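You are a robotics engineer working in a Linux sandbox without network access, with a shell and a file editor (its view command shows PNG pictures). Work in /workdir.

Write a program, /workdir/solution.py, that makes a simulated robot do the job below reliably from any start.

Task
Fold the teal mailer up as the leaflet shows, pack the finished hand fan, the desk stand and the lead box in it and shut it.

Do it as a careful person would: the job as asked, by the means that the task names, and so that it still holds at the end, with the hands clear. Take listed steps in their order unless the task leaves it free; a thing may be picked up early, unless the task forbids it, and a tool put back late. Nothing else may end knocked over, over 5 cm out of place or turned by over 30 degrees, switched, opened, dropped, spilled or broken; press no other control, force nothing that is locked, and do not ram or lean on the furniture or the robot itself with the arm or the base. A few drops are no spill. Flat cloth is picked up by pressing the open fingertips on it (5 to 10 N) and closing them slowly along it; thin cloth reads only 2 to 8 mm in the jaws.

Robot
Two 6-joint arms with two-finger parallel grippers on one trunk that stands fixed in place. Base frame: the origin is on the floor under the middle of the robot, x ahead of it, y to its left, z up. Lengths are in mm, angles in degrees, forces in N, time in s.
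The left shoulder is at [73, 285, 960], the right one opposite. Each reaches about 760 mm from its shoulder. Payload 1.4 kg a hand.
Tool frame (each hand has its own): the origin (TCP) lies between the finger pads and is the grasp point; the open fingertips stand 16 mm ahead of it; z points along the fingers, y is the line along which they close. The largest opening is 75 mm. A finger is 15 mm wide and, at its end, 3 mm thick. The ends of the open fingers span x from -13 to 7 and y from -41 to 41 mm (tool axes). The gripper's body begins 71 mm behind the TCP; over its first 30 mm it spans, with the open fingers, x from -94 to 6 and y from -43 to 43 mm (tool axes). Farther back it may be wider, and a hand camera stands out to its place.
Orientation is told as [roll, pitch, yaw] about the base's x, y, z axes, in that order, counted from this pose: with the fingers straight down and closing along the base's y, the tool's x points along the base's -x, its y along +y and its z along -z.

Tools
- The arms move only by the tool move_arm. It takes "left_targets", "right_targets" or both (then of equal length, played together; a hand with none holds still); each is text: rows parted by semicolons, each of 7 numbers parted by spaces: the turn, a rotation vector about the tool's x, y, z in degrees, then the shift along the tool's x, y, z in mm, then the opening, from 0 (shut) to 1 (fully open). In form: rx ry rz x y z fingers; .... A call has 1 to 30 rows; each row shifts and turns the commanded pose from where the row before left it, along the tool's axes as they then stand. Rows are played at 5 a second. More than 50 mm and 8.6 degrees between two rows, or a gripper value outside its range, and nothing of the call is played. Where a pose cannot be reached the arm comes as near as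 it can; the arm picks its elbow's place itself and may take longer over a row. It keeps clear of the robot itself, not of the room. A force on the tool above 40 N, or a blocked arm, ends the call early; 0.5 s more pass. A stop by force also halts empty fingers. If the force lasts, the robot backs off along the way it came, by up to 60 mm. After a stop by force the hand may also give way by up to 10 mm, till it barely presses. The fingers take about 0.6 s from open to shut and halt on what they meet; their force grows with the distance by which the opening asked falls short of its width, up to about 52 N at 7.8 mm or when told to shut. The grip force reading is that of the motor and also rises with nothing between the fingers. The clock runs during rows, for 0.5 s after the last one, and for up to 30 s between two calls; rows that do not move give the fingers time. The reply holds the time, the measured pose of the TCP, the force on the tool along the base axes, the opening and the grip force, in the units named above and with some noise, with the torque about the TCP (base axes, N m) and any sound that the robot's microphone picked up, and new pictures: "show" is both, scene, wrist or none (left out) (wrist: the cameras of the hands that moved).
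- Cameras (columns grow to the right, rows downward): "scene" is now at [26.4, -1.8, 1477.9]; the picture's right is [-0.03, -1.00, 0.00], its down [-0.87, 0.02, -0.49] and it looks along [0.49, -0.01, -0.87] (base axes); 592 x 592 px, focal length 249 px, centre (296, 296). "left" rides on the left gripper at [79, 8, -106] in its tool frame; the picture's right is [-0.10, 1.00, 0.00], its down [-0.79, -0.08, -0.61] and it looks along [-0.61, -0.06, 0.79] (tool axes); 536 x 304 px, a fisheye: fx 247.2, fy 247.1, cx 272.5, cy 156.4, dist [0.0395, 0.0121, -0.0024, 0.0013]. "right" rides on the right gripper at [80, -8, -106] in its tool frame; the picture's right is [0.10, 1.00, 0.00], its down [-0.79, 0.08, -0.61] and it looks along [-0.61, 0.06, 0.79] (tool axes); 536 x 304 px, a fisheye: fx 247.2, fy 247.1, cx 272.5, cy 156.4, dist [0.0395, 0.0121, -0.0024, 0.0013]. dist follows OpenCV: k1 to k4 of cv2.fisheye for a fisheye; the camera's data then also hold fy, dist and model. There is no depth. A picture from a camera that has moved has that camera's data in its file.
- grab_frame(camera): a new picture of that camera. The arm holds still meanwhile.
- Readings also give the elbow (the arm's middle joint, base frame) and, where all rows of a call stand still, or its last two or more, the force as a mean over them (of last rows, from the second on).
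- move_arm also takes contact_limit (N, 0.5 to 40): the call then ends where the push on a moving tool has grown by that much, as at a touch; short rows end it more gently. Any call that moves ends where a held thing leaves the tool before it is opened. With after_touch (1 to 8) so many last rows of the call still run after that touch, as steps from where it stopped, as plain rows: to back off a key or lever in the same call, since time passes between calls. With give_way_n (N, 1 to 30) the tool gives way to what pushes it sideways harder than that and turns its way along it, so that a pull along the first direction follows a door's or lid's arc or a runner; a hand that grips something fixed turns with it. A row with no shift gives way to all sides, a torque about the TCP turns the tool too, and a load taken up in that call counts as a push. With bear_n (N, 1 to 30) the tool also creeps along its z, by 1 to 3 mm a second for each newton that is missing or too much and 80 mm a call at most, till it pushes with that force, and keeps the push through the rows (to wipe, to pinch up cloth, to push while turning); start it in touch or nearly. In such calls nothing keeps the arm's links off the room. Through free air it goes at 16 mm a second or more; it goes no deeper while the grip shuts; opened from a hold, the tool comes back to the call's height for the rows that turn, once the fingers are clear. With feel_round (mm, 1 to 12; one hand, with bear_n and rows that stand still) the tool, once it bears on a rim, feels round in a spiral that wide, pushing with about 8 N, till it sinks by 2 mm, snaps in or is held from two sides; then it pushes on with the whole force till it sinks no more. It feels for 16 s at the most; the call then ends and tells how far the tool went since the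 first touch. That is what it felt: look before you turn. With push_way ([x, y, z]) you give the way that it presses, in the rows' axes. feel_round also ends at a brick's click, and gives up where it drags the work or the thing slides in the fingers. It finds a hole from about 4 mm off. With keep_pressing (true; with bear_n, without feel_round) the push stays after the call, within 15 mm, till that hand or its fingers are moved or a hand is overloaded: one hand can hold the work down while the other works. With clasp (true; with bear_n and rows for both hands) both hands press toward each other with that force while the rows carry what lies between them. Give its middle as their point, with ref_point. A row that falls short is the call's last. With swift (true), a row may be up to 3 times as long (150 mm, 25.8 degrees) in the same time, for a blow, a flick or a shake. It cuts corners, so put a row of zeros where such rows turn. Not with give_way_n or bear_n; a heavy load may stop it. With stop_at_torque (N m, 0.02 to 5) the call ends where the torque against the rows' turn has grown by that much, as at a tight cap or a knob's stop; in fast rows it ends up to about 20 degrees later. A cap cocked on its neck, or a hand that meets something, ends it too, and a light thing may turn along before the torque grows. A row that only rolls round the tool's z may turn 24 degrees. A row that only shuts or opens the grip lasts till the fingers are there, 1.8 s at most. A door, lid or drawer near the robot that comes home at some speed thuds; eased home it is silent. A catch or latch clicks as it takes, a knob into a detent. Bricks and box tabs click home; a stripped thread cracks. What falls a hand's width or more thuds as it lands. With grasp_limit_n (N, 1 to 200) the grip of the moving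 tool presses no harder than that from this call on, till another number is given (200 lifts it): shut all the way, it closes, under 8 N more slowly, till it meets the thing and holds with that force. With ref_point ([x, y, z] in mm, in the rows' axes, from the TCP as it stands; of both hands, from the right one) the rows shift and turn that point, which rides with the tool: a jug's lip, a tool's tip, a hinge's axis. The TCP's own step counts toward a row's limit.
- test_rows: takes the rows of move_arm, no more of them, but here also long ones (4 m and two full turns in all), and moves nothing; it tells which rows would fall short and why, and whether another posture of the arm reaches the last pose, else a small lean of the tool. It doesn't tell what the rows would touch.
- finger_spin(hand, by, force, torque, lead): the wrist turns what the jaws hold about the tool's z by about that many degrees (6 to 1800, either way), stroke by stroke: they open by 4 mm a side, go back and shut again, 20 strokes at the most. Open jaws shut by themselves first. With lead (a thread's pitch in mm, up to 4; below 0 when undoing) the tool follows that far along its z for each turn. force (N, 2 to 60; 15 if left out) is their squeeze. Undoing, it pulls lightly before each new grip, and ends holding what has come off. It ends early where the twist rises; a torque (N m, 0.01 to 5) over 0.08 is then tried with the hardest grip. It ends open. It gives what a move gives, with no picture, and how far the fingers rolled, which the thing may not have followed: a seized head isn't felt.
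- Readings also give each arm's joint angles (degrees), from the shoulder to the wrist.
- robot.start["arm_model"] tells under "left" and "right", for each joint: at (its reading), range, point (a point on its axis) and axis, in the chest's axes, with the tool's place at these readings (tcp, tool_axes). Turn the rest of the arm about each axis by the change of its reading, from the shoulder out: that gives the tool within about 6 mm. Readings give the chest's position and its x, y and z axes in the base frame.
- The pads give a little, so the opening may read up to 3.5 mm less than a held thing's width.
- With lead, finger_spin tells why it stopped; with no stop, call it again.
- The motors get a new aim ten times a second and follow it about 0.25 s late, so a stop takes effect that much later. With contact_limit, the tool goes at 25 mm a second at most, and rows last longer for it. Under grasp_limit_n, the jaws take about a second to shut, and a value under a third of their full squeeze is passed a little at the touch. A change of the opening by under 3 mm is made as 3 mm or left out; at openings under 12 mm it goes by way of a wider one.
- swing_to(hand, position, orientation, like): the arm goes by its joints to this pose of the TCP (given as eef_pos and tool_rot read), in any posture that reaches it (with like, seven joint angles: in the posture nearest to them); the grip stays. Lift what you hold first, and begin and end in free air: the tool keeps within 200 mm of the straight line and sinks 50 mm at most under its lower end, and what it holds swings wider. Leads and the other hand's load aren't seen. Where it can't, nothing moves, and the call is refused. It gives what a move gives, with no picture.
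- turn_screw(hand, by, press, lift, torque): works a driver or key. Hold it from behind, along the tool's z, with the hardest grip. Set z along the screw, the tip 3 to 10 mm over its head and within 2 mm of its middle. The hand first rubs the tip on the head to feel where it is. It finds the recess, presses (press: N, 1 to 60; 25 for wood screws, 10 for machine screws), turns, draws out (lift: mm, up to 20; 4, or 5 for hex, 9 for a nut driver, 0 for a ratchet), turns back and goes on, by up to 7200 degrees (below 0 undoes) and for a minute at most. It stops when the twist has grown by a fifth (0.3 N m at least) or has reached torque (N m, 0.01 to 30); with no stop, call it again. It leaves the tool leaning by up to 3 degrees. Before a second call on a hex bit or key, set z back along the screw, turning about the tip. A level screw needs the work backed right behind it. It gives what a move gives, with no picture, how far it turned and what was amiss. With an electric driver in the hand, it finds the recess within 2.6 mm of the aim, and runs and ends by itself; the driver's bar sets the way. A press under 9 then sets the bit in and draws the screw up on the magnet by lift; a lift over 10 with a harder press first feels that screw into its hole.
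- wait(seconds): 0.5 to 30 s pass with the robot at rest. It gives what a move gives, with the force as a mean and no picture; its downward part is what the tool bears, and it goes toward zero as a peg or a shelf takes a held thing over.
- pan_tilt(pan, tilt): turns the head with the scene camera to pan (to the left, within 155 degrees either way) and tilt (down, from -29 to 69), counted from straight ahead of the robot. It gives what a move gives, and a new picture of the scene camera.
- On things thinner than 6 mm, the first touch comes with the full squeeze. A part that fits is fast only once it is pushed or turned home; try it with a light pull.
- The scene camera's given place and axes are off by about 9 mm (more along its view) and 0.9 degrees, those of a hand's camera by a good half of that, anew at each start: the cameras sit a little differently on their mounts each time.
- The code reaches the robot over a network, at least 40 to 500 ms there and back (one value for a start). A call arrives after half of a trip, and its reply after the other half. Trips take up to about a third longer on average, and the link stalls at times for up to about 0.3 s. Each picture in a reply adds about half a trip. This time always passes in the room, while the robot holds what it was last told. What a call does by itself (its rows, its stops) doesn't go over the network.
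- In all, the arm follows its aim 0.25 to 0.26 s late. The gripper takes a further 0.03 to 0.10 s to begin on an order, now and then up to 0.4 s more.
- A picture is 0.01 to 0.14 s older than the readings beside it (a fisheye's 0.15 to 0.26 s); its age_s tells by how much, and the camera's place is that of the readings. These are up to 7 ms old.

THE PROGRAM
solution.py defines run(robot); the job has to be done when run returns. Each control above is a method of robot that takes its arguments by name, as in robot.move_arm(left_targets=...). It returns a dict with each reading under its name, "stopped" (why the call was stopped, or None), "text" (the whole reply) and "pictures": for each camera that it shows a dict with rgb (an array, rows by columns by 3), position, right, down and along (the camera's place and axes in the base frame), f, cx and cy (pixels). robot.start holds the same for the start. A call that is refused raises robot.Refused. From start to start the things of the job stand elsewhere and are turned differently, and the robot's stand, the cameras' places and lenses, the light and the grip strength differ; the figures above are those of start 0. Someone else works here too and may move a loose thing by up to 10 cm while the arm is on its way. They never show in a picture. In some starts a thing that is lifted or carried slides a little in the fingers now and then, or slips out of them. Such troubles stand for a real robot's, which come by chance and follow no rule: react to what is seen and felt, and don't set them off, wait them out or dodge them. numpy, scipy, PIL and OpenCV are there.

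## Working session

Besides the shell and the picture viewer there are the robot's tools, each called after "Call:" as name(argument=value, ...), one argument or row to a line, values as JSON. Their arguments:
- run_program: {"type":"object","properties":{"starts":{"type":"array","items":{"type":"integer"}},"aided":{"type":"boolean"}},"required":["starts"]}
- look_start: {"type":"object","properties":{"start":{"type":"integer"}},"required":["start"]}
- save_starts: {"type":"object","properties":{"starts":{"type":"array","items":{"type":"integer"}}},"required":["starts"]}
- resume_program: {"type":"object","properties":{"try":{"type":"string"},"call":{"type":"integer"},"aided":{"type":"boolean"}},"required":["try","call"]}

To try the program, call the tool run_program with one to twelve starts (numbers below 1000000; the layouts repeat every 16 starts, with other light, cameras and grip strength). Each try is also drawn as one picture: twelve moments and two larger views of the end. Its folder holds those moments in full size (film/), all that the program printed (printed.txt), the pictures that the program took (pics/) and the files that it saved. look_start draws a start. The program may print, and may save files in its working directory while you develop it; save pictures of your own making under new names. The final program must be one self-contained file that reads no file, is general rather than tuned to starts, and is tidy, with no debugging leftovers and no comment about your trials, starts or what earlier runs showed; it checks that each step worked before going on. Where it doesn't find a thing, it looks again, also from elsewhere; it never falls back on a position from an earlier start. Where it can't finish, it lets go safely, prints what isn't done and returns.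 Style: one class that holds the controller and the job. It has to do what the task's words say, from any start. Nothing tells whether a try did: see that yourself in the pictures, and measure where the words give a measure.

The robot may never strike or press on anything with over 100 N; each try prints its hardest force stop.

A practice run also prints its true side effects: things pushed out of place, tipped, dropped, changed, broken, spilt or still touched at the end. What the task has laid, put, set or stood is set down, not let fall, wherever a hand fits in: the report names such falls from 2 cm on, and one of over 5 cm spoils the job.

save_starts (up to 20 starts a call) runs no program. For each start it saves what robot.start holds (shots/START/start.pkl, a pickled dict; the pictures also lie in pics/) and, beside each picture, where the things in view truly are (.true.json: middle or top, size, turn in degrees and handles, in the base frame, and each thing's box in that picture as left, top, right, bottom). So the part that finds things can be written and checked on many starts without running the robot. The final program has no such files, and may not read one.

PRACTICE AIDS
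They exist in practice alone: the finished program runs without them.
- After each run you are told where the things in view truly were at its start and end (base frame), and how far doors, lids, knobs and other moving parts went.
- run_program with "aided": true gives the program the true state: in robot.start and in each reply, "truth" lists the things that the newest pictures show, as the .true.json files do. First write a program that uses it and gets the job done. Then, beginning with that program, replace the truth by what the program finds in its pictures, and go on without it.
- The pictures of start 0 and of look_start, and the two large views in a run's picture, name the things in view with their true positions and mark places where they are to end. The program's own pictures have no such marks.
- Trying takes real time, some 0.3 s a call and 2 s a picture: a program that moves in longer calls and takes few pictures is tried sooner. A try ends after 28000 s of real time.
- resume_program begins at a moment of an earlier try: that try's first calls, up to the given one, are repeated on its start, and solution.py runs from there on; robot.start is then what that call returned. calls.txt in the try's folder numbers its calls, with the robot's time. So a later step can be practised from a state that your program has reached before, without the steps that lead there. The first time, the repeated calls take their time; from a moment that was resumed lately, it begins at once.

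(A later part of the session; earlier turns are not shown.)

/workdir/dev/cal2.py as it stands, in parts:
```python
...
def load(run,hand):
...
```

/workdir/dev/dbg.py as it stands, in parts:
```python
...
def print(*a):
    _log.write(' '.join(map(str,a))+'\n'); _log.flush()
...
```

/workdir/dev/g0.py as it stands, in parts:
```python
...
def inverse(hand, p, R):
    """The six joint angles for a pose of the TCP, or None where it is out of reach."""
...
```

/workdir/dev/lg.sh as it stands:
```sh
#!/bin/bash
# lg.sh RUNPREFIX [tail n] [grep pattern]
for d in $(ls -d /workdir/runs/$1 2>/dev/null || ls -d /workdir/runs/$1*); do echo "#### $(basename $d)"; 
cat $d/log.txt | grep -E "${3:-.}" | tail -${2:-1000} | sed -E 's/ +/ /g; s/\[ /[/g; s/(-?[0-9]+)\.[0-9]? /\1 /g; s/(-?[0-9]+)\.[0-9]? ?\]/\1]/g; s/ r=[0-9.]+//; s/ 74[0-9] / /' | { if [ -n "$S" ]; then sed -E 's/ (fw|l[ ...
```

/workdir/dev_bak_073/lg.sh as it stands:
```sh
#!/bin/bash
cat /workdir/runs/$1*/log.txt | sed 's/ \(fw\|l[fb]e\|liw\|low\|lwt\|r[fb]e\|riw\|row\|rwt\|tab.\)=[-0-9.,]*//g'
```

Call:
run_program(
  starts=[3,10,12,14,5,7,1,2],
  aided=true,
)

```text
start 3: the program ran to its end; ended at 291 s after 192 calls; force stops 1, the hardest at 40 N; side effects: fan box right dust is still touched; picture: runs/079_start3/film.png
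truly, at the start (base frame, mm): teal mailer middle [350.0, 96.0, 741.0], turned -118.0 degrees; finished hand fan middle [426.0, 397.0, 762.0], turned -12.0 degrees; teal mailer inside top [353.0, 94.0, 743.0], turned -118.0 degrees; desk stand middle [368.0, -256.0, 753.0], turned 163.0 degrees; lead box middle [623.0, -174.0, 751.0], turned 146.0 degrees; teal mailer right back ear middle [369.0, -71.0, 741.0], turned to 0.0 degrees (shut 90.0, open 0.0); teal mailer right wall top middle [265.0, -65.0, 741.0], turned to 0.0 degrees (shut 90.0, open 0.0); teal mailer right outer wall middle [282.0, -33.0, 741.0], turned to 0.0 degrees (shut 90.0, open 0.0); teal mailer right inner wall middle [249.0, -96.0, 741.0], turned to 0.0 degrees (shut 90.0, open 0.0); teal mailer left outer wall middle [418.0, 225.0, 741.0], turned to 0.0 degrees (shut 90.0, open 0.0); teal mailer left front ear middle [330.0, 263.0, 741.0], turned to -0.0 degrees (shut 90.0, open 0.0); teal mailer front wall middle [265.0, 141.0, 741.0], turned to 0.0 degrees (shut 90.0, open 0.0); teal mailer left wall top middle [435.0, 257.0, 741.0], turned to 0.0 degrees (shut 90.0, open 0.0); teal mailer right lid wing middle [461.0, -106.0, 741.0], turned to 0.0 degrees (shut 90.0, open 0.0); teal mailer left back ear middle [499.0, 174.0, 741.0], turned to 0.0 degrees (shut 90.0, open 0.0); teal mailer back wall middle [435.0, 51.0, 741.0], turned to -0.0 degrees (shut 90.0, open 0.0)
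truly, at the end (base frame, mm): teal mailer middle [377.0, 68.0, 741.0], turned -97.0 degrees; finished hand fan middle [529.0, 399.0, 762.0], turned 105.0 degrees; teal mailer inside top [381.0, 67.0, 743.0], turned -97.0 degrees; desk stand middle [509.0, -306.0, 753.0], turned -178.0 degrees; lead box middle [517.0, -235.0, 751.0], turned -179.0 degrees; teal mailer right lid wing middle [448.0, -66.0, 809.0], turned to 18.2 degrees (shut 90.0, open 0.0); teal mailer right back ear middle [409.0, -75.0, 769.0], turned to -8.8 degrees (shut 90.0, open 0.0); teal mailer front wall middle [281.0, 79.0, 742.0], turned to 0.0 degrees (shut 90.0, open 0.0); teal mailer left front ear middle [298.0, 216.0, 742.0], turned to 1.1 degrees (shut 90.0, open 0.0); teal mailer right outer wall middle [360.0, -77.0, 742.0], turned to 0.0 degrees (shut 90.0, open 0.0); teal mailer right wall top middle [356.0, -113.0, 742.0], turned to 0.2 degrees (shut 90.0, open 0.0); teal mailer lid middle [463.0, 58.0, 801.0], turned to -120.4 degrees (shut 90.0, open 0.0); teal mailer left outer wall middle [394.0, 213.0, 742.0], turned to 0.0 degrees (shut 90.0, open 0.0); teal mailer right inner wall middle [352.0, -148.0, 742.0], turned to -0.0 degrees (shut 90.0, open 0.0); teal mailer back wall middle [421.0, 63.0, 767.0], turned to 127.8 degrees (shut 90.0, open 0.0); teal mailer left wall top middle [398.0, 248.0, 742.0], turned to 0.9 degrees (shut 90.0, open 0.0)
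truly, parts that move: teal mailer right back ear turns from 90 (shut) to 0 (open) degrees: 0 at the start, -20.5 to 0.1 on the way, -8.8 at the end; teal mailer right wall top turns from 90 (shut) to 0 (open) degrees: 0 at the start, 0 to 0.4 on the way, 0.2 at the end; teal mailer right outer wall turns from 90 (shut) to 0 (open) degrees: 0 at the start, 0 to 0.4 on the way, 0 at the end; teal mailer right inner wall turns from 90 (shut) to 0 (open) degrees: 0 at the start, 0 to 0 on the way, -0 at the end; teal mailer left outer wall turns from 90 (shut) to 0 (open) degrees: 0 at the start, -0.7 to 2.6 on the way, 0 at the end; teal mailer left front ear turns from 90 (shut) to 0 (open) degrees: -0 at the start, -0 to 2.3 on the way, 1.1 at the end; teal mailer front wall turns from 90 (shut) to 0 (open) degrees: 0 at the start, 0 to 0.1 on the way, 0 at the end; teal mailer left wall top turns from 90 (shut) to 0 (open) degrees: 0 at the start, 0 to 2.2 on the way, 0.9 at the end

start 10: the program ran to its end; ended at 276 s after 179 calls; force stops 1, the hardest at 47 N; side effects: fan box right dust is still touched; picture: runs/079_start10/film.png
truly, at the start (base frame, mm): teal mailer middle [395.0, 107.0, 741.0], turned -100.0 degrees; finished hand fan middle [456.0, 464.0, 762.0], turned -155.0 degrees; teal mailer inside top [399.0, 107.0, 743.0], turned -100.0 degrees; desk stand middle [418.0, -201.0, 753.0], turned -65.0 degrees; lead box middle [625.0, -131.0, 751.0], turned 55.0 degrees; teal mailer left front ear middle [324.0, 260.0, 741.0], turned to -0.0 degrees (shut 90.0, open 0.0); teal mailer right front ear middle [277.0, -13.0, 741.0], turned to -0.0 degrees (shut 90.0, open 0.0); teal mailer left outer wall middle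 [419.0, 251.0, 741.0], turned to 0.0 degrees (shut 90.0, open 0.0); teal mailer front wall middle [300.0, 123.0, 741.0], turned to 0.0 degrees (shut 90.0, open 0.0); teal mailer right wall top middle [364.0, -72.0, 741.0], turned to 0.0 degrees (shut 90.0, open 0.0); teal mailer right inner wall middle [358.0, -107.0, 741.0], turned to 0.0 degrees (shut 90.0, open 0.0); teal mailer right outer wall middle [370.0, -37.0, 741.0], turned to 0.0 degrees (shut 90.0, open 0.0); teal mailer left wall top middle [425.0, 286.0, 741.0], turned to 0.0 degrees (shut 90.0, open 0.0); teal mailer left inner wall middle [431.0, 321.0, 741.0], turned to 0.0 degrees (shut 90.0, open 0.0); teal mailer left back ear middle [512.0, 228.0, 741.0], turned to 0.0 degrees (shut 90.0, open 0.0); teal mailer right back ear middle [465.0, -45.0, 741.0], turned to 0.0 degrees (shut 90.0, open 0.0)
truly, at the end (base frame, mm): teal mailer middle [409.0, 95.0, 741.0], turned -96.0 degrees; finished hand fan middle [529.0, 444.0, 762.0], turned 104.0 degrees; teal mailer inside top [413.0, 94.0, 743.0], turned -96.0 degrees; desk stand middle [512.0, -256.0, 753.0], turned 180.0 degrees; lead box middle [511.0, -181.0, 751.0], turned -1.0 degrees; teal mailer right lid wing middle [468.0, -37.0, 800.0], turned to 19.4 degrees (shut 90.0, open 0.0); teal mailer right back ear middle [442.0, -45.0, 770.0], turned to -27.3 degrees (shut 90.0, open 0.0); teal mailer left front ear middle [328.0, 242.0, 742.0], turned to 1.2 degrees (shut 90.0, open 0.0); teal mailer front wall middle [314.0, 104.0, 742.0], turned to 0.1 degrees (shut 90.0, open 0.0); teal mailer right outer wall middle [395.0, -50.0, 742.0], turned to 0.6 degrees (shut 90.0, open 0.0); teal mailer right wall top middle [391.0, -86.0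, 742.0], turned to 0.1 degrees (shut 90.0, open 0.0); teal mailer lid middle [481.0, 88.0, 792.0], turned to -132.4 degrees (shut 90.0, open 0.0); teal mailer left outer wall middle [424.0, 240.0, 742.0], turned to 0.0 degrees (shut 90.0, open 0.0); teal mailer right inner wall middle [388.0, -121.0, 743.0], turned to -0.0 degrees (shut 90.0, open 0.0); teal mailer back wall middle [446.0, 91.0, 760.0], turned to 145.0 degrees (shut 90.0, open 0.0); teal mailer left wall top middle [427.0, 276.0, 742.0], turned to 1.1 degrees (shut 90.0, open 0.0)
truly, parts that move: teal mailer left front ear turns from 90 (shut) to 0 (open) degrees: -0 at the start, -0 to 2.5 on the way, 1.2 at the end; teal mailer right front ear turns from 90 (shut) to 0 (open) degrees: -0 at the start, -0 to 0.1 on the way, 0.1 at the end; teal mailer left outer wall turns from 90 (shut) to 0 (open) degrees: 0 at the start, -1.9 to 2.5 on the way, 0 at the end; teal mailer front wall turns from 90 (shut) to 0 (open) degrees: 0 at the start, 0 to 0.1 on the way, 0.1 at the end; teal mailer right wall top turns from 90 (shut) to 0 (open) degrees: 0 at the start, 0 to 0.2 on the way, 0.1 at the end; teal mailer right inner wall turns from 90 (shut) to 0 (open) degrees: 0 at the start, 0 to 0 on the way, -0 at the end; teal mailer right outer wall turns from 90 (shut) to 0 (open) degrees: 0 at the start, -0.1 to 7.4 on the way, 0.6 at the end; teal mailer left wall top turns from 90 (shut) to 0 (open) degrees: 0 at the start, 0 to 2.8 on the way, 1.1 at the end

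start 12: the program ran to its end; ended at 260 s after 167 calls; force stops 0; side effects: fan box left dust is still touched; picture: runs/079_start12/film.png
truly, at the start (base frame, mm): teal mailer middle [390.0, -35.0, 741.0], turned -60.0 degrees; finished hand fan middle [712.0, 297.0, 762.0], turned 38.0 degrees; teal mailer inside top [394.0, -33.0, 743.0], turned -60.0 degrees; desk stand middle [319.0, -350.0, 753.0], turned 114.0 degrees; lead box middle [567.0, -337.0, 751.0], turned -130.0 degrees; teal mailer left outer wall middle [317.0, 91.0, 741.0], turned to 0.0 degrees (shut 90.0, open 0.0); teal mailer left wall top middle [299.0, 122.0, 741.0], turned to 0.0 degrees (shut 90.0, open 0.0); teal mailer right front ear middle [378.0, -203.0, 741.0], turned to -0.0 degrees (shut 90.0, open 0.0); teal mailer left inner wall middle [281.0, 152.0, 741.0], turned to 0.0 degrees (shut 90.0, open 0.0); teal mailer left back ear middle [403.0, 132.0, 741.0], turned to 0.0 degrees (shut 90.0, open 0.0); teal mailer left front ear middle [238.0, 37.0, 741.0], turned to -0.0 degrees (shut 90.0, open 0.0); teal mailer front wall middle [307.0, -84.0, 741.0], turned to 0.0 degrees (shut 90.0, open 0.0); teal mailer right outer wall middle [464.0, -161.0, 741.0], turned to 0.0 degrees (shut 90.0, open 0.0); teal mailer right wall top middle [482.0, -192.0, 741.0], turned to 0.0 degrees (shut 90.0, open 0.0); teal mailer back wall middle [474.0, 13.0, 741.0], turned to -0.0 degrees (shut 90.0, open 0.0); teal mailer right inner wall middle [500.0, -223.0, 741.0], turned to 0.0 degrees (shut 90.0, open 0.0)
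truly, at the end (base frame, mm): teal mailer middle [429.0, -53.0, 741.0], turned -79.0 degrees; finished hand fan middle [712.0, 297.0, 762.0], turned 38.0 degrees; teal mailer inside top [433.0, -52.0, 743.0], turned -79.0 degrees; desk stand middle [643.0, -415.0, 753.0], turned -178.0 degrees; lead box middle [567.0, -337.0, 751.0], turned -130.0 degrees; teal mailer left lid wing middle [474.0, 85.0, 791.0], turned to 14.3 degrees (shut 90.0, open 0.0); teal mailer left back ear middle [447.0, 88.0, 771.0], turned to -31.3 degrees (shut 90.0, open 0.0); teal mailer right front ear middle [364.0, -207.0, 742.0], turned to 1.2 degrees (shut 90.0, open 0.0); teal mailer left outer wall middle [400.0, 91.0, 742.0], turned to 0.6 degrees (shut 90.0, open 0.0); teal mailer front wall middle [335.0, -72.0, 742.0], turned to -0.0 degrees (shut 90.0, open 0.0); teal mailer left wall top middle [393.0, 126.0, 742.0], turned to 0.2 degrees (shut 90.0, open 0.0); teal mailer left inner wall middle [386.0, 160.0, 743.0], turned to -0.0 degrees (shut 90.0, open 0.0); teal mailer lid middle [498.0, -39.0, 785.0], turned to -140.0 degrees (shut 90.0, open 0.0); teal mailer right outer wall middle [458.0, -196.0, 742.0], turned to 0.0 degrees (shut 90.0, open 0.0); teal mailer back wall middle [465.0, -45.0, 759.0], turned to 148.4 degrees (shut 90.0, open 0.0); teal mailer right wall top middle [466.0, -231.0, 742.0], turned to 1.0 degrees (shut 90.0, open 0.0)
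truly, parts that move: teal mailer left outer wall turns from 90 (shut) to 0 (open) degrees: 0 at the start, 0 to 2.9 on the way, 0.6 at the end; teal mailer left wall top turns from 90 (shut) to 0 (open) degrees: 0 at the start, 0 to 0.3 on the way, 0.2 at the end; teal mailer right front ear turns from 90 (shut) to 0 (open) degrees: -0 at the start, -0 to 3.5 on the way, 1.2 at the end; teal mailer left inner wall turns from 90 (shut) to 0 (open) degrees: 0 at the start, 0 to 0 on the way, -0 at the end; teal mailer left back ear turns from 90 (shut) to 0 (open) degrees: 0 at the start, -33.4 to 0.1 on the way, -31.3 at the end; teal mailer left front ear turns from 90 (shut) to 0 (open) degrees: -0 at the start, -0 to 1.4 on the way, 1.4 at the end; teal mailer front wall turns from 90 (shut) to 0 (open) degrees: 0 at the start, 0 to 0.1 on the way, -0 at the end; teal mailer right outer wall turns from 90 (shut) to 0 (open) degrees: 0 at the start, -0.2 to 3.9 on the way, 0 at the end

start 14: the program ran to its end; ended at 668 s after 448 calls; force stops 0; side effects: none; picture: runs/079_start14/film.png
truly, at the start (base frame, mm): teal mailer middle [298.0, -44.0, 741.0], turned -62.0 degrees; finished hand fan middle [479.0, 287.0, 762.0], turned 12.0 degrees; teal mailer inside top [301.0, -42.0, 743.0], turned -62.0 degrees; desk stand middle [414.0, -341.0, 753.0], turned 155.0 degrees; lead box middle [528.0, -286.0, 751.0], turned 22.0 degrees; teal mailer left outer wall middle [230.0, 85.0, 741.0], turned to 0.0 degrees (shut 90.0, open 0.0); teal mailer left back ear middle [317.0, 123.0, 741.0], turned to 0.0 degrees (shut 90.0, open 0.0); teal mailer left wall top middle [213.0, 117.0, 741.0], turned to 0.0 degrees (shut 90.0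, open 0.0); teal mailer back wall middle [383.0, 1.0, 741.0], turned to -0.0 degrees (shut 90.0, open 0.0); teal mailer left front ear middle [149.0, 35.0, 741.0], turned to -0.0 degrees (shut 90.0, open 0.0); teal mailer left inner wall middle [197.0, 148.0, 741.0], turned to 0.0 degrees (shut 90.0, open 0.0); teal mailer front wall middle [212.0, -89.0, 741.0], turned to 0.0 degrees (shut 90.0, open 0.0); teal mailer left lid wing middle [409.0, 157.0, 741.0], turned to 0.0 degrees (shut 90.0, open 0.0); teal mailer lid middle [467.0, 45.0, 741.0], turned to -0.0 degrees (shut 90.0, open 0.0); folded orange t-shirt middle [360.0, -574.0, 769.0], turned -89.0 degrees; folded orange t-shirt middle [366.0, -582.0, 749.0], turned -91.0 degrees
truly, at the end (base frame, mm): teal mailer middle [427.0, -25.0, 741.0], turned -88.0 degrees; finished hand fan middle [408.0, -10.0, 765.0], turned -86.0 degrees; teal mailer inside top [431.0, -25.0, 743.0], turned -88.0 degrees; desk stand middle [460.0, 43.0, 756.0], turned -90.0 degrees; lead box middle [468.0, -62.0, 754.0], turned 95.0 degrees; teal mailer right lid wing middle [503.0, -149.0, 870.0], turned to -0.7 degrees (shut 90.0, open 0.0); teal mailer left lid wing middle [493.0, 104.0, 870.0], turned to 1.7 degrees (shut 90.0, open 0.0); teal mailer right wall top middle [431.0, -135.0, 806.0], turned to 91.6 degrees (shut 90.0, open 0.0); teal mailer left wall top middle [423.0, 85.0, 806.0], turned to 92.7 degrees (shut 90.0, open 0.0); teal mailer right outer wall middle [431.0, -139.0, 774.0], turned to 89.6 degrees (shut 90.0, open 0.0); teal mailer left outer wall middle [423.0, 88.0, 774.0], turned to 89.6 degrees (shut 90.0, open 0.0); teal mailer right inner wall middle [431.0, -132.0, 774.0], turned to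 87.7 degrees (shut 90.0, open 0.0); teal mailer right front ear middle [396.0, -137.0, 773.0], turned to 89.6 degrees (shut 90.0, open 0.0); teal mailer left inner wall middle [423.0, 81.0, 774.0], turned to 86.6 degrees (shut 90.0, open 0.0); teal mailer tuck flap middle [478.0, -23.0, 944.0], turned to 68.0 degrees (shut 90.0, open 0.0); teal mailer lid middle [498.0, -23.0, 869.0], turned to -4.2 degrees (shut 90.0, open 0.0)
truly, parts that move: teal mailer left outer wall turns from 90 (shut) to 0 (open) degrees: 0 at the start, -0.1 to 90.5 on the way, 89.6 at the end; teal mailer left back ear turns from 90 (shut) to 0 (open) degrees: 0 at the start, -25.1 to 158.7 on the way, 89.6 at the end; teal mailer left wall top turns from 90 (shut) to 0 (open) degrees: 0 at the start, 0 to 94 on the way, 92.7 at the end; teal mailer back wall turns from 90 (shut) to 0 (open) degrees: -0 at the start, -0 to 92.1 on the way, 88.8 at the end; teal mailer left front ear turns from 90 (shut) to 0 (open) degrees: -0 at the start, -0 to 152 on the way, 89.6 at the end; teal mailer left inner wall turns from 90 (shut) to 0 (open) degrees: 0 at the start, 0 to 114.6 on the way, 86.6 at the end; teal mailer front wall turns from 90 (shut) to 0 (open) degrees: 0 at the start, 0 to 108.3 on the way, 89.3 at the end; teal mailer left lid wing turns from 90 (shut) to 0 (open) degrees: 0 at the start, -14.5 to 57.2 on the way, 1.7 at the end

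start 5: the program ran to its end; ended at 686 s after 466 calls; force stops 1, the hardest at 43 N; side effects: none; picture: runs/079_start5/film.png
truly, at the start (base frame, mm): teal mailer middle [382.0, 16.0, 741.0], turned -84.0 degrees; finished hand fan middle [464.0, 368.0, 762.0], turned 22.0 degrees; teal mailer inside top [386.0, 16.0, 743.0], turned -84.0 degrees; desk stand middle [654.0, -219.0, 753.0], turned -115.0 degrees; lead box middle [561.0, -212.0, 751.0], turned -129.0 degrees; teal mailer left front ear middle [272.0, 143.0, 741.0], turned to -0.0 degrees (shut 90.0, open 0.0); teal mailer front wall middle [286.0, 5.0, 741.0], turned to 0.0 degrees (shut 90.0, open 0.0); teal mailer left outer wall middle [365.0, 161.0, 741.0], turned to 0.0 degrees (shut 90.0, open 0.0); teal mailer left wall top middle [361.0, 196.0, 741.0], turned to 0.0 degrees (shut 90.0, open 0.0); teal mailer left inner wall middle [357.0, 232.0, 741.0], turned to 0.0 degrees (shut 90.0, open 0.0); folded orange t-shirt middle [460.0, -524.0, 769.0], turned -89.0 degrees; folded orange t-shirt middle [466.0, -532.0, 749.0], turned -91.0 degrees; teal mailer left back ear middle [461.0, 164.0, 741.0], turned to 0.0 degrees (shut 90.0, open 0.0); teal mailer right front ear middle [303.0, -133.0, 741.0], turned to -0.0 degrees (shut 90.0, open 0.0); teal mailer back wall middle [478.0, 27.0, 741.0], turned to -0.0 degrees (shut 90.0, open 0.0); teal mailer right outer wall middle [398.0, -129.0, 741.0], turned to 0.0 degrees (shut 90.0, open 0.0)
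truly, at the end (base frame, mm): teal mailer middle [335.0, 246.0, 741.0], turned -38.0 degrees; finished hand fan middle [321.0, 248.0, 765.0], turned -30.0 degrees; teal mailer inside top [337.0, 249.0, 743.0], turned -38.0 degrees; desk stand middle [315.0, 311.0, 756.0], turned -37.0 degrees; lead box middle [388.0, 260.0, 754.0], turned -37.0 degrees; teal mailer left lid wing middle [275.0, 349.0, 871.0], turned to 69.9 degrees (shut 90.0, open 0.0); teal mailer left wall top middle [248.0, 314.0, 807.0], turned to 82.8 degrees (shut 90.0, open 0.0); teal mailer tuck flap middle [360.0, 279.0, 925.0], turned to 104.6 degrees (shut 90.0, open 0.0); teal mailer lid middle [376.0, 299.0, 869.0], turned to -1.7 degrees (shut 90.0, open 0.0); teal mailer left outer wall middle [245.0, 316.0, 774.0], turned to 89.6 degrees (shut 90.0, open 0.0); teal mailer left inner wall middle [251.0, 311.0, 775.0], turned to 96.5 degrees (shut 90.0, open 0.0); teal mailer left front ear middle [226.0, 286.0, 773.0], turned to 89.6 degrees (shut 90.0, open 0.0); teal mailer back wall middle [374.0, 297.0, 774.0], turned to 89.2 degrees (shut 90.0, open 0.0); teal mailer front wall middle [295.0, 195.0, 774.0], turned to 89.6 degrees (shut 90.0, open 0.0); folded orange t-shirt middle [460.0, -524.0, 769.0], turned -89.0 degrees; teal mailer right lid wing middle [452.0, 213.0, 871.0], turned to 62.4 degrees (shut 90.0, open 0.0)
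truly, parts that move: teal mailer left front ear turns from 90 (shut) to 0 (open) degrees: -0 at the start, -0 to 159.5 on the way, 89.6 at the end; teal mailer front wall turns from 90 (shut) to 0 (open) degrees: 0 at the start, 0 to 108.1 on the way, 89.6 at the end; teal mailer left outer wall turns from 90 (shut) to 0 (open) degrees: 0 at the start, -0.6 to 90.4 on the way, 89.6 at the end; teal mailer left wall top turns from 90 (shut) to 0 (open) degrees: 0 at the start, 0 to 92.3 on the way, 82.8 at the end; teal mailer left inner wall turns from 90 (shut) to 0 (open) degrees: 0 at the start, 0 to 110.4 on the way, 96.5 at the end; teal mailer left back ear turns from 90 (shut) to 0 (open) degrees: 0 at the start, -25.8 to 168.4 on the way, 89.6 at the end; teal mailer right front ear turns from 90 (shut) to 0 (open) degrees: -0 at the start, -0 to 162.9 on the way, 89.6 at the end; teal mailer back wall turns from 90 (shut) to 0 (open) degrees: -0 at the start, -0.1 to 92.1 on the way, 89.2 at the end

start 7: the program ran to its end; ended at 799 s after 432 calls; force stops 0; side effects: pk fan was dropped, not set down; finished hand fan was let fall 5 cm into its place; picture: runs/079_start7/film.png
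truly, at the start (base frame, mm): teal mailer middle [418.0, 53.0, 741.0], turned -109.0 degrees; finished hand fan middle [584.0, 278.0, 762.0], turned 148.0 degrees; teal mailer inside top [422.0, 52.0, 743.0], turned -109.0 degrees; desk stand middle [567.0, -212.0, 753.0], turned 3.0 degrees; lead box middle [363.0, -275.0, 751.0], turned 17.0 degrees; teal mailer front wall middle [327.0, 84.0, 741.0], turned to 0.0 degrees (shut 90.0, open 0.0); teal mailer right inner wall middle [348.0, -153.0, 741.0], turned to 0.0 degrees (shut 90.0, open 0.0); teal mailer right wall top middle [359.0, -119.0, 741.0], turned to 0.0 degrees (shut 90.0, open 0.0); teal mailer left front ear middle [373.0, 215.0, 741.0], turned to -0.0 degrees (shut 90.0, open 0.0); teal mailer right outer wall middle [371.0, -85.0, 741.0], turned to 0.0 degrees (shut 90.0, open 0.0); teal mailer right front ear middle [283.0, -47.0, 741.0], turned to -0.0 degrees (shut 90.0, open 0.0); teal mailer left outer wall middle [466.0, 191.0, 741.0], turned to 0.0 degrees (shut 90.0, open 0.0); teal mailer right back ear middle [463.0, -109.0, 741.0], turned to 0.0 degrees (shut 90.0, open 0.0); teal mailer left wall top middle [477.0, 225.0, 741.0], turned to 0.0 degrees (shut 90.0, open 0.0); teal mailer back wall middle [510.0, 22.0, 741.0], turned to -0.0 degrees (shut 90.0, open 0.0); teal mailer left inner wall middle [489.0, 258.0, 741.0], turned to 0.0 degrees (shut 90.0, open 0.0)
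truly, at the end (base frame, mm): teal mailer middle [497.0, 39.0, 805.0], turned -113.0 degrees; finished hand fan middle [449.0, 99.0, 762.0], turned 80.0 degrees; teal mailer inside top [499.0, 38.0, 801.0], turned -113.0 degrees; desk stand middle [360.0, 24.0, 753.0], turned 59.0 degrees; lead box middle [401.0, -61.0, 751.0], turned 45.0 degrees; teal mailer left front ear middle [570.0, 127.0, 841.0], turned to 89.6 degrees (shut 90.0, open 0.0); teal mailer right outer wall middle [483.0, -79.0, 805.0], turned to 89.6 degrees (shut 90.0, open 0.0); teal mailer left outer wall middle [572.0, 130.0, 805.0], turned to 89.6 degrees (shut 90.0, open 0.0); teal mailer right inner wall middle [485.0, -72.0, 805.0], turned to 86.3 degrees (shut 90.0, open 0.0); teal mailer left inner wall middle [569.0, 123.0, 805.0], turned to 87.5 degrees (shut 90.0, open 0.0); teal mailer front wall middle [527.0, 26.0, 869.0], turned to 90.1 degrees (shut 90.0, open 0.0); teal mailer right lid wing middle [566.0, -128.0, 742.0], turned to 0.4 degrees (shut 90.0, open 0.0); teal mailer left lid wing middle [665.0, 104.0, 742.0], turned to 0.9 degrees (shut 90.0, open 0.0); teal mailer lid middle [614.0, -12.0, 742.0], turned to -0.5 degrees (shut 90.0, open 0.0); teal mailer tuck flap middle [698.0, -48.0, 742.0], turned to 0.3 degrees (shut 90.0, open 0.0); mailer leaflet middle [854.0, 20.0, 873.0], turned -90.0 degrees
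truly, parts that move: teal mailer front wall turns from 90 (shut) to 0 (open) degrees: 0 at the start, 0 to 108.5 on the way, 90.1 at the end; teal mailer right inner wall turns from 90 (shut) to 0 (open) degrees: 0 at the start, 0 to 113.9 on the way, 86.3 at the end; teal mailer right wall top turns from 90 (shut) to 0 (open) degrees: 0 at the start, 0 to 94.4 on the way, 93.8 at the end; teal mailer left front ear turns from 90 (shut) to 0 (open) degrees: -0 at the start, -0 to 159 on the way, 89.6 at the end; teal mailer right outer wall turns from 90 (shut) to 0 (open) degrees: 0 at the start, 0 to 90.4 on the way, 89.6 at the end; teal mailer right front ear turns from 90 (shut) to 0 (open) degrees: -0 at the start, -0 to 153.2 on the way, 89.6 at the end; teal mailer left outer wall turns from 90 (shut) to 0 (open) degrees: 0 at the start, -0.6 to 90.5 on the way, 89.6 at the end; teal mailer right back ear turns from 90 (shut) to 0 (open) degrees: 0 at the start, -30.4 to 154.8 on the way, 89.6 at the end

start 1: the program ran to its end; ended at 476 s after 336 calls; force stops 0; side effects: none; picture: runs/079_start1/film.png
truly, at the start (base frame, mm): teal mailer middle [417.0, -3.0, 741.0], turned -65.0 degrees; finished hand fan middle [507.0, 414.0, 762.0], turned 165.0 degrees; teal mailer inside top [420.0, -1.0, 743.0], turned -65.0 degrees; desk stand middle [375.0, -258.0, 753.0], turned -84.0 degrees; lead box middle [651.0, -118.0, 751.0], turned 3.0 degrees; teal mailer left inner wall middle [324.0, 194.0, 741.0], turned to 0.0 degrees (shut 90.0, open 0.0); teal mailer left wall top middle [339.0, 162.0, 741.0], turned to 0.0 degrees (shut 90.0, open 0.0); teal mailer front wall middle [330.0, -44.0, 741.0], turned to 0.0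 degrees (shut 90.0, open 0.0); teal mailer left outer wall middle [355.0, 129.0, 741.0], turned to 0.0 degrees (shut 90.0, open 0.0); teal mailer left back ear middle [444.0, 163.0, 741.0], turned to 0.0 degrees (shut 90.0, open 0.0); teal mailer right front ear middle [390.0, -169.0, 741.0], turned to -0.0 degrees (shut 90.0, open 0.0); teal mailer left front ear middle [272.0, 82.0, 741.0], turned to -0.0 degrees (shut 90.0, open 0.0); teal mailer right outer wall middle [479.0, -135.0, 741.0], turned to 0.0 degrees (shut 90.0, open 0.0); teal mailer left lid wing middle [537.0, 193.0, 741.0], turned to 0.0 degrees (shut 90.0, open 0.0); teal mailer right wall top middle [494.0, -167.0, 741.0], turned to 0.0 degrees (shut 90.0, open 0.0); teal mailer back wall middle [504.0, 38.0, 741.0], turned to -0.0 degrees (shut 90.0, open 0.0)
truly, at the end (base frame, mm): teal mailer middle [371.0, 41.0, 741.0], turned -87.0 degrees; finished hand fan middle [518.0, 406.0, 762.0], turned -89.0 degrees; teal mailer inside top [375.0, 41.0, 743.0], turned -87.0 degrees; desk stand middle [512.0, -315.0, 753.0], turned 180.0 degrees; lead box middle [614.0, -310.0, 751.0], turned 0.0 degrees; teal mailer left inner wall middle [360.0, 258.0, 742.0], turned to 0.1 degrees (shut 90.0, open 0.0); teal mailer left wall top middle [362.0, 222.0, 742.0], turned to 0.2 degrees (shut 90.0, open 0.0); teal mailer right wall top middle [379.0, -114.0, 796.0], turned to 16.9 degrees (shut 90.0, open 0.0); teal mailer right inner wall middle [378.0, -90.0, 818.0], turned to 74.1 degrees (shut 90.0, open 0.0); teal mailer left front ear middle [311.0, 152.0, 783.0], turned to 82.3 degrees (shut 90.0, open 0.0); teal mailer left outer wall middle [364.0, 187.0, 742.0], turned to 0.1 degrees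 (shut 90.0, open 0.0); teal mailer right front ear middle [323.0, -74.0, 783.0], turned to 85.5 degrees (shut 90.0, open 0.0); teal mailer right outer wall middle [378.0, -93.0, 767.0], turned to 51.5 degrees (shut 90.0, open 0.0); teal mailer left lid wing middle [454.0, 171.0, 867.0], turned to 0.1 degrees (shut 90.0, open 0.0); teal mailer left back ear middle [407.0, 153.0, 778.0], turned to 90.1 degrees (shut 90.0, open 0.0); teal mailer right lid wing middle [467.0, -81.0, 867.0], turned to -1.0 degrees (shut 90.0, open 0.0)
truly, parts that move: teal mailer left inner wall turns from 90 (shut) to 0 (open) degrees: 0 at the start, -0.1 to 0.1 on the way, 0.1 at the end; teal mailer left wall top turns from 90 (shut) to 0 (open) degrees: 0 at the start, 0 to 1.9 on the way, 0.2 at the end; teal mailer front wall turns from 90 (shut) to 0 (open) degrees: 0 at the start, 0 to 106.9 on the way, 78.4 at the end; teal mailer left outer wall turns from 90 (shut) to 0 (open) degrees: 0 at the start, -1.9 to 2.5 on the way, 0.1 at the end; teal mailer left back ear turns from 90 (shut) to 0 (open) degrees: 0 at the start, -24.8 to 158.4 on the way, 90.1 at the end; teal mailer right front ear turns from 90 (shut) to 0 (open) degrees: -0 at the start, -0 to 159.7 on the way, 85.5 at the end; teal mailer left front ear turns from 90 (shut) to 0 (open) degrees: -0 at the start, -0 to 143.4 on the way, 82.3 at the end; teal mailer right outer wall turns from 90 (shut) to 0 (open) degrees: 0 at the start, 0 to 91.4 on the way, 51.5 at the end

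start 2: the program ran to its end; ended at 374 s after 205 calls; force stops 0; side effects: fan box left dust is still touched; fan box right side is still touched; picture: runs/079_start2/film.png
truly, at the start (base frame, mm): teal mailer middle [329.0, -9.0, 741.0], turned -69.0 degrees; finished hand fan middle [342.0, 334.0, 762.0], turned -59.0 degrees; teal mailer inside top [333.0, -7.0, 743.0], turned -69.0 degrees; desk stand middle [599.0, -308.0, 753.0], turned -109.0 degrees; lead box middle [393.0, -351.0, 751.0], turned -92.0 degrees; teal mailer left outer wall middle [277.0, 128.0, 741.0], turned to 0.0 degrees (shut 90.0, open 0.0); teal mailer left front ear middle [191.0, 87.0, 741.0], turned to -0.0 degrees (shut 90.0, open 0.0); teal mailer left wall top middle [264.0, 161.0, 741.0], turned to 0.0 degrees (shut 90.0, open 0.0); teal mailer front wall middle [240.0, -43.0, 741.0], turned to 0.0 degrees (shut 90.0, open 0.0); teal mailer left inner wall middle [251.0, 194.0, 741.0], turned to 0.0 degrees (shut 90.0, open 0.0); teal mailer right front ear middle [290.0, -172.0, 741.0], turned to -0.0 degrees (shut 90.0, open 0.0); teal mailer left back ear middle [369.0, 155.0, 741.0], turned to 0.0 degrees (shut 90.0, open 0.0); teal mailer back wall middle [420.0, 26.0, 741.0], turned to -0.0 degrees (shut 90.0, open 0.0); teal mailer right outer wall middle [382.0, -145.0, 741.0], turned to 0.0 degrees (shut 90.0, open 0.0); teal mailer right wall top middle [395.0, -178.0, 741.0], turned to 0.0 degrees (shut 90.0, open 0.0); teal mailer right inner wall middle [408.0, -211.0, 741.0], turned to 0.0 degrees (shut 90.0, open 0.0)
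truly, at the end (base frame, mm): teal mailer middle [346.0, -48.0, 745.0], turned -76.0 degrees; finished hand fan middle [518.0, 334.0, 762.0], turned -92.0 degrees; teal mailer inside top [350.0, -47.0, 746.0], turned -76.0 degrees; desk stand middle [599.0, -308.0, 753.0], turned -109.0 degrees; lead box middle [494.0, -323.0, 751.0], turned 90.0 degrees; teal mailer left lid wing middle [424.0, 98.0, 857.0], turned to -4.6 degrees (shut 90.0, open 0.0); teal mailer right wall top middle [388.0, -224.0, 742.0], turned to 1.4 degrees (shut 90.0, open 0.0); teal mailer right outer wall middle [380.0, -189.0, 741.0], turned to 1.6 degrees (shut 90.0, open 0.0); teal mailer right inner wall middle [396.0, -259.0, 742.0], turned to -0.0 degrees (shut 90.0, open 0.0); teal mailer right back ear middle [462.0, -163.0, 763.0], turned to 1.0 degrees (shut 90.0, open 0.0); teal mailer left back ear middle [397.0, 107.0, 771.0], turned to 0.1 degrees (shut 90.0, open 0.0); teal mailer right front ear middle [286.0, -205.0, 742.0], turned to 1.5 degrees (shut 90.0, open 0.0); teal mailer lid middle [451.0, -25.0, 853.0], turned to 47.6 degrees (shut 90.0, open 0.0); teal mailer right lid wing middle [481.0, -148.0, 850.0], turned to 0.2 degrees (shut 90.0, open 0.0); teal mailer tuck flap middle [448.0, -29.0, 944.0], turned to 0.1 degrees (shut 90.0, open 0.0); teal mailer back wall middle [431.0, -28.0, 768.0], turned to 44.7 degrees (shut 90.0, open 0.0)
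truly, parts that move: teal mailer left outer wall turns from 90 (shut) to 0 (open) degrees: 0 at the start, -0.1 to 0.8 on the way, 0.8 at the end; teal mailer left front ear turns from 90 (shut) to 0 (open) degrees: -0 at the start, -0 to 0.5 on the way, 0.5 at the end; teal mailer left wall top turns from 90 (shut) to 0 (open) degrees: 0 at the start, 0 to 0.9 on the way, 0.6 at the end; teal mailer front wall turns from 90 (shut) to 0 (open) degrees: 0 at the start, 0 to 0.1 on the way, 0.1 at the end; teal mailer left inner wall turns from 90 (shut) to 0 (open) degrees: 0 at the start, 0 to 0 on the way, -0 at the end; teal mailer right front ear turns from 90 (shut) to 0 (open) degrees: -0 at the start, -0 to 2.4 on the way, 1.5 at the end; teal mailer left back ear turns from 90 (shut) to 0 (open) degrees: 0 at the start, 0 to 0.1 on the way, 0.1 at the end; teal mailer back wall turns from 90 (shut) to 0 (open) degrees: -0 at the start, -0 to 63.7 on the way, 44.7 at the end
```

```bash
cd /workdir; for s in 3 10 2; do W=170 dev/lg.sh 079_start$s 1000 | sed -n '/bw 64/,$p' | sed -E 's/ (l|r)wing/ w/g; s/ (lfe|rfe|low|row|lwt|rwt)=[-0-9]+//g; s/ o=2//' | head -22; done
```

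```text
[146 222s] bw 64: r [121 -125 138] e=[7 -2 3] F=[4 1 -2] | box 363 60 752 -8 4 bw=41 l=15 w=31 
 locate[149] d= [2 0] -0 q 0.91 0.03 back=17-1 lid=3-1 right_wing=31+1
[154 232s] wing again: r [195 -113 51] e=[5 0 2] F=[1 -1 1] | box 372 58 -5 0 bw=16 l=3 w=32 
[156 235s] bw 42: r [161 -113 101] e=[1 0 4] F=[4 -0 -1] | box 369 58 -6 2 bw=34 l=9 w=26 
[158 238s] bw 66: r [116 -115 130] e=[1 0 4] F=[3 -0 -1] | box 367 58 -7 1 bw=54 l=13 w=16 
[160 240s] bw 90: r [58 -116 141] e=[-5 -0 5] F=[3 -2 1] | box 367 58 -7 0 l=13 
[162 244s] held: r [55 -115 141] e=[-8 -0 5] F=[3 -3 3] | box 367 58 -7 0 l=12 
[164 247s] back: r [154 -115 111] e=[4 -1 5] F=[-1 -1 1 ] | box 367 58 -7 1 bw=41 l=5 w=26 
 locate[167] d= [1 -0] 0 q 0 0.03 back=38+0 lid=4+0 right_wing=16+5
[172 256s] wing again: r [149 -115 78] e=[-0 0 -2 ] F=[-4 -1 1] | box 367 58 -6 0 bw=36 l=6 w=22 
[174 259s] bw 82: r [73 -116 116] e=[-4 -0 -1] F=[4 -2 0] | box 364 58 -8 0 l=5 w=6 
[176 263s] bw 124: r [-20 -116 89] e=[-20 -0 -9] F=[-1 0 10] | box 364 58 -8 0 l=-8 w=-8 
 # 177 right hand out of reach, row 8 (row 8: the arm would meet the robot's body; short by 26 mm and 6 degrees)
[178 265s] bw 160: r [-41 -115 67] e=[-1 -1 -4] F=[0 -3 11] | box 364 58 -8 0 lbe=-7 rbe=-7 w=-13 
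[180 271s] held: r [-43 -115 65] e=[-3 -2 -6] F=[-1 -3 9] | box 364 58 -8 0 lbe=-16 rbe=-16 w=-13 
[182 274s] back: r [37 -114 87] e=[-25 2 -30] F=[-2 0 16] | box 378 59 -4 0 lbe=-19 l=-66 rbe=-19 
 locate[183] d= [2 -0] -0 q 0 0.04 back=36+105 lid=-66+7
== MARK back wall call 183 t 274.5
[186 280s] tipped: r [92 -124 47] e=[-60 -9 -30] F=[-5 -0 14 ] | box 382 63 -5 0 lbe=-20 l=-136 rbe=-20 w=21 
 locate[187] d= [-1 1] 0 q 0.92 0.07 floor=0+4 back=144-158
 # 188 stopped in row 24 (left hand): the arm was blocked (arm near the robot's body); 
 # 189 stopped in row 7 (left hand): at 40 N ; 
[133 209s] bw 64: r [113 -123 140] e=[-1 -0 5] F=[2 1 -1] | box 373 103 753 -8 5 bw=46 l=13 w=29 
 locate[136] d= [1 0] -0 q 0.93 0.03 back=20-3 lid=0+3 right_wing=32+1
[141 220s] wing again: r [191 -111 57] e=[0 1 6 ] F=[-3 -1 1] | box 385 101 -5 1 bw=20 w=32 
[143 222s] bw 42: r [158 -110 107] e=[-2 3 10] F=[4 1 -1] | box 382 101 -6 3 bw=39 l=5 w=24 
[145 224s] bw 66: r [111 -114 134] e=[-4 0 6] F=[3 -1 -1] | box 378 101 -7 2 bw=59 l=8 w=14 
[147 227s] bw 90: r [52 -115 142] e=[-11 0 4] F=[2 -2 2 ] | box 378 101 -7 0 l=7 w=-2 
[149 230s] held: r [48 -115 142] e=[-14 -0 4] F=[2 -3 3] | box 378 101 -7 0 l=6 w=-4 
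[151 233s] back: r [149 -114 115] e=[-0 0 8] F=[-3 0 1] | box 378 101 -7 2 bw=44 l=2 w=24 
 locate[154] d= [1 -0] -0 q 0.92 0.03 back=41-2 lid=1+3 right_wing=16+4
[159 242s] wing again: r [149 -112 85] e=[-0 3 4] F=[-0 -1 2] | box 378 101 -7 0 bw=41 w=19 
[161 246s] bw 82: r [69 -114 121] e=[-8 1 4] F=[4 -1 0] | box 374 101 -8 0 w=4 
[163 249s] bw 124: r [-26 -114 91] e=[-26 2 -7] F=[-1 0 10] | box 374 101 -8 0 l=-9 w=-10 
 # 164 right hand out of reach, row 9 (row 9: the arm would meet the robot's body; short by 4 mm and 1 degrees)
[165 252s] bw 160: r [-51 -113 65] e=[-1 -1 -4] F=[-2 -4 11] | box 374 101 -8 0 lbe=-9 rbe=-9 w=-15 
[167 257s] held: r [-54 -114 61 ] e=[-3 -2 -9] F=[-0 0 9] | box 374 101 -8 0 lbe=-24 rbe=-24 w=-16 
[169 261s] back: r [55 -107 87] e=[-7 9 -30] F=[-3 3 20] | box 407 103 -1 0 lbe=-30 l=-64 rbe=-30 
 locate[170] d= [3 -0] 0 q 0 0.04 back=41+102 lid=-64+9
== MARK back wall call 170 t 260.7
[173 266s] tipped: r [118 -131 45] e=[-33 -16 -33] F=[1 3 18] | box 410 98 754 -3 6 lbe=-44 w=27 l=-138 rbe=-44 w=26 
 locate[174] d= [1 8] -1 q 0.94 0 floor=5+0 back=152-161
 # 176 stopped in row 7 (left hand): at 47 N ; 
[178 274s] round: l [-109 71 24] e=[3 -0 2 ] F=[-2 -0 1] o=67 | box 410 95 -6 0 bw=146 l=-133 rbe=-32 w=20 
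[126 229s] bw 64: l [123 123 143] e=[9 1 9] F=[2 -0 -1] | box 317 -44 6 3 bw=42 w=32 l=16 
 locate[129] d= [1 -1] 0 q 0.91 0.04 back=17-2 lid=4-0 left_wing=31+0
[134 242s] wing again: l [182 111 47] e=[0 -2 0] F=[-2 -1 1] | box 325 -42 4 0 bw=14 w=32 l=4 
[136 245s] bw 42: l [151 110 93] e=[-2 -3 2] F=[3 0 -2] | box 324 -42 5 2 bw=34 w=25 l=9 
[138 248s] bw 66: l [109 115 116] e=[-1 -0 -2] F=[3 1 -0] | box 320 -41 6 1 bw=54 w=16 l=13 
[140 251s] bw 90: l [59 117 127] e=[-3 1 -0] F=[3 4 2] | box 316 -42 7 0 l=10 
[142 255s] held: l [58 117 127] e=[-5 1 -0] F=[3 4 3] | box 315 -42 8 0 l=10 
[144 258s] back: l [143 115 101] e=[-0 0 1] F=[-2 1 1] | box 319 -42 6 2 bw=39 w=24 l=7 
 locate[147] d= [0 -1] 0 q 0.93 0.03 back=38+0 lid=5-1 left_wing=16+3
[148 263s] half up: l [144 160 122] e=[-1 -1 -3] F=[2 -1 -0] o=37 | box 319 -42 6 0 w=16 l=5 
carried [369 -44 2]
carried [387 -45 -0]
 locate[157] d= [2 -0] 0 q 0.89 0.03 
[158 282s] slid: l [0 193 110] e=[3 -4 0] F=[0 -0 -0] o=0 | box 377 -43 1 0 w=15 
 locate[165] d= [1 -1] 0 q 0.87 0.03 back=35+0 lid=5-3 left_wing=15+4
[170 304s] wing again: l [162 113 82] e=[7 -1 8] F=[-0 1 5] | box 377 -41 2 0 bw=30 w=19 l=9 
[172 309s] bw 76: l [89 117 123] e=[0 1 8] F=[3 4 4] | box 372 -41 3 0 bw=64 w=10 l=13 
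[174 313s] bw 118: l [18 117 114] e=[7 0 9] F=[1 3 12] | box 372 -41 3 0 w=-5 l=43 
[176 316s] bw 160: l [-24 117 73] e=[17 1 24 ] F=[-0 7 19] | box 372 -41 3 0 w=-11 
[178 322s] held: l [-24 117 73 ] e=[17 1 23] F=[0 7 17] | box 372 -41 3 0 w=-11 
[180 326s] back: l [79 115 128] e=[16 -1 10] F=[0 0 1] | box 371 -41 4 1 l=35 
 locate[181] d= [2 -0] -0 q 0.91 0.04 back=64-1 lid=35-2
```

```bash
cd /workdir; python3 - <<'E'
import pickle,numpy as np
np.set_printoptions(precision=1,suppress=True,linewidth=200)
exec(open('dev/g0.py').read().split('class MailerJob')[0])
for run,n in (('079_start3',177),('079_start10',164)):
    rec=pickle.load(open(f'runs/{run}/rec.pkl','rb'))['rec']
    r=[x for x in rec if x['n']==n][0]
    print([l for l in r['r']['text'].split('\n') if not l.startswith(('left_','chest','head','right_w','right_m','right_g'))])
    print('cmd',r['cmd']['right'][0],inverse('right',*r['cmd']['right']),'goal',r['goal']['right'][0], r['r'].keys() if run[-1]=='3' else '')
E
W=170 dev/lg.sh 079_start2 14 | sed -E 's/ (l|r)wing/ w/g; s/ (lfe|rfe|low|row|lwt|rwt)=[-0-9]+//g; s/ o=2//'
```

```text
['t: 265.2', 'right_eef_pos: [301.8, -61.6, 830.7]', 'right_tool_rot: [-69.4, -25.6, 153.3]', 'right_opening: 2.0', 'right_joint angles: [33.7, 33.3, 0.0, 170.0, -90.1, 53.5, -77.2]', 'right_elbow: [197.0, -208.1, 1181.0]', "right hand out of reach, approached as far as the arm can: row 8 (row 8: the arm would meet the robot's body; short by 26.0 mm and 6.0 degrees)", "right joints allow a turn about the tool's z of: [100.0, 0.0]"]
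cmd [ 248.8 -100.9  740.4] [ 38.2  37.7 171.  -70.7  62.  -79.5] goal [308.4 -67.  795.3] dict_keys(['stopped', 'text', 't', 'left_eef_pos', 'left_tool_rot', 'left_wrist_force', 'left_moment', 'left_opening', 'left_grasp_force', 'left_joint angles', 'left_elbow', 'right_eef_pos', 'right_tool_rot', 'right_wrist_force', 'right_moment', 'right_opening', 'right_grasp_force', 'right_joint angles', 'right_elbow', 'right hand out of reach, approached as far as the arm can', "right joints allow a turn about the tool's z of", 'chest position', 'chest axes', 'head pan, tilt', 'truth'])
['t: 251.5', 'right_eef_pos: [311.4, -10.7, 816.7]', 'right_tool_rot: [-67.6, -21.8, 152.6]', 'right_opening: 2.2', 'right_joint angles: [44.2, 36.4, 0.0, 160.6, -84.0, 64.8, -76.9]', 'right_elbow: [186.9, -176.9, 1172.8]', "right hand out of reach, approached as far as the arm can: row 9 (row 9: the arm would meet the robot's body; short by 4.0 mm and 1.0 degrees)", "right joints allow a turn about the tool's z of: [110.0, 0.0]"]
cmd [265.9 -59.7 724.1] [ 46.5  41.3 161.3 -66.1  70.2 -75.5] goal [317.7 -22.5 795.3] 
#### 079_start2
[187 338s] bw 160: l [-20 117 71] e=[21 0 21] F=[3 9 20] | box 364 -42 6 0 w=-13 l=76 
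[189 344s] held: l [-21 117 70] e=[20 1 20] F=[2 8 21] | box 364 -42 6 0 w=-13 l=76 
[191 348s] back: l [79 114 127] e=[15 -1 9] F=[-0 0 2] | box 363 -42 7 1 l=37 
 locate[192] d= [2 -0] -0 q 0.91 0.04 back=64-1 lid=37-5
[194 353s] bw 100: l [50 118 119] e=[6 1 3] F=[4 3 5] | box 352 -45 11 0 w=-4 l=46 
 # 195 stopped in row 10 (left hand): the arm was blocked; 
[197 358s] bw 130: l [11 115 108] e=[3 -0 4] F=[-0 -1 -0] | box 352 -45 11 0 w=-8 l=66 
 # 198 left hand out of reach, row 8 (row 8: the arm would meet the robot's body; short by 7 mm and 2 degrees) stopped in row 9 (left hand): the arm was 
[200 363s] bw 160: l [-9 114 94] e=[-0 0 -2 ] F=[-0 -1 -0] | box 352 -44 11 0 w=-11 l=74 
[202 369s] held: l [-9 114 94] e=[-0 0 -1] F=[-0 -1 -1] | box 352 -44 11 0 w=-11 l=74 
[204 374s] back: l [75 117 122 ] e=[12 1 3] F=[-0 2 2] | box 346 -47 13 2 bw=45 w=-4 l=48 
 locate[205] d= [2 0] -0 q 0.92 0.04 back=45+6 lid=48-6
EXC Failed('the back wall does not stay up') ['run:1679', 'exp:1686', 'fold_walls:1560', 'raise_back_wall:905']
== MARK end call 205 t 373.5
```

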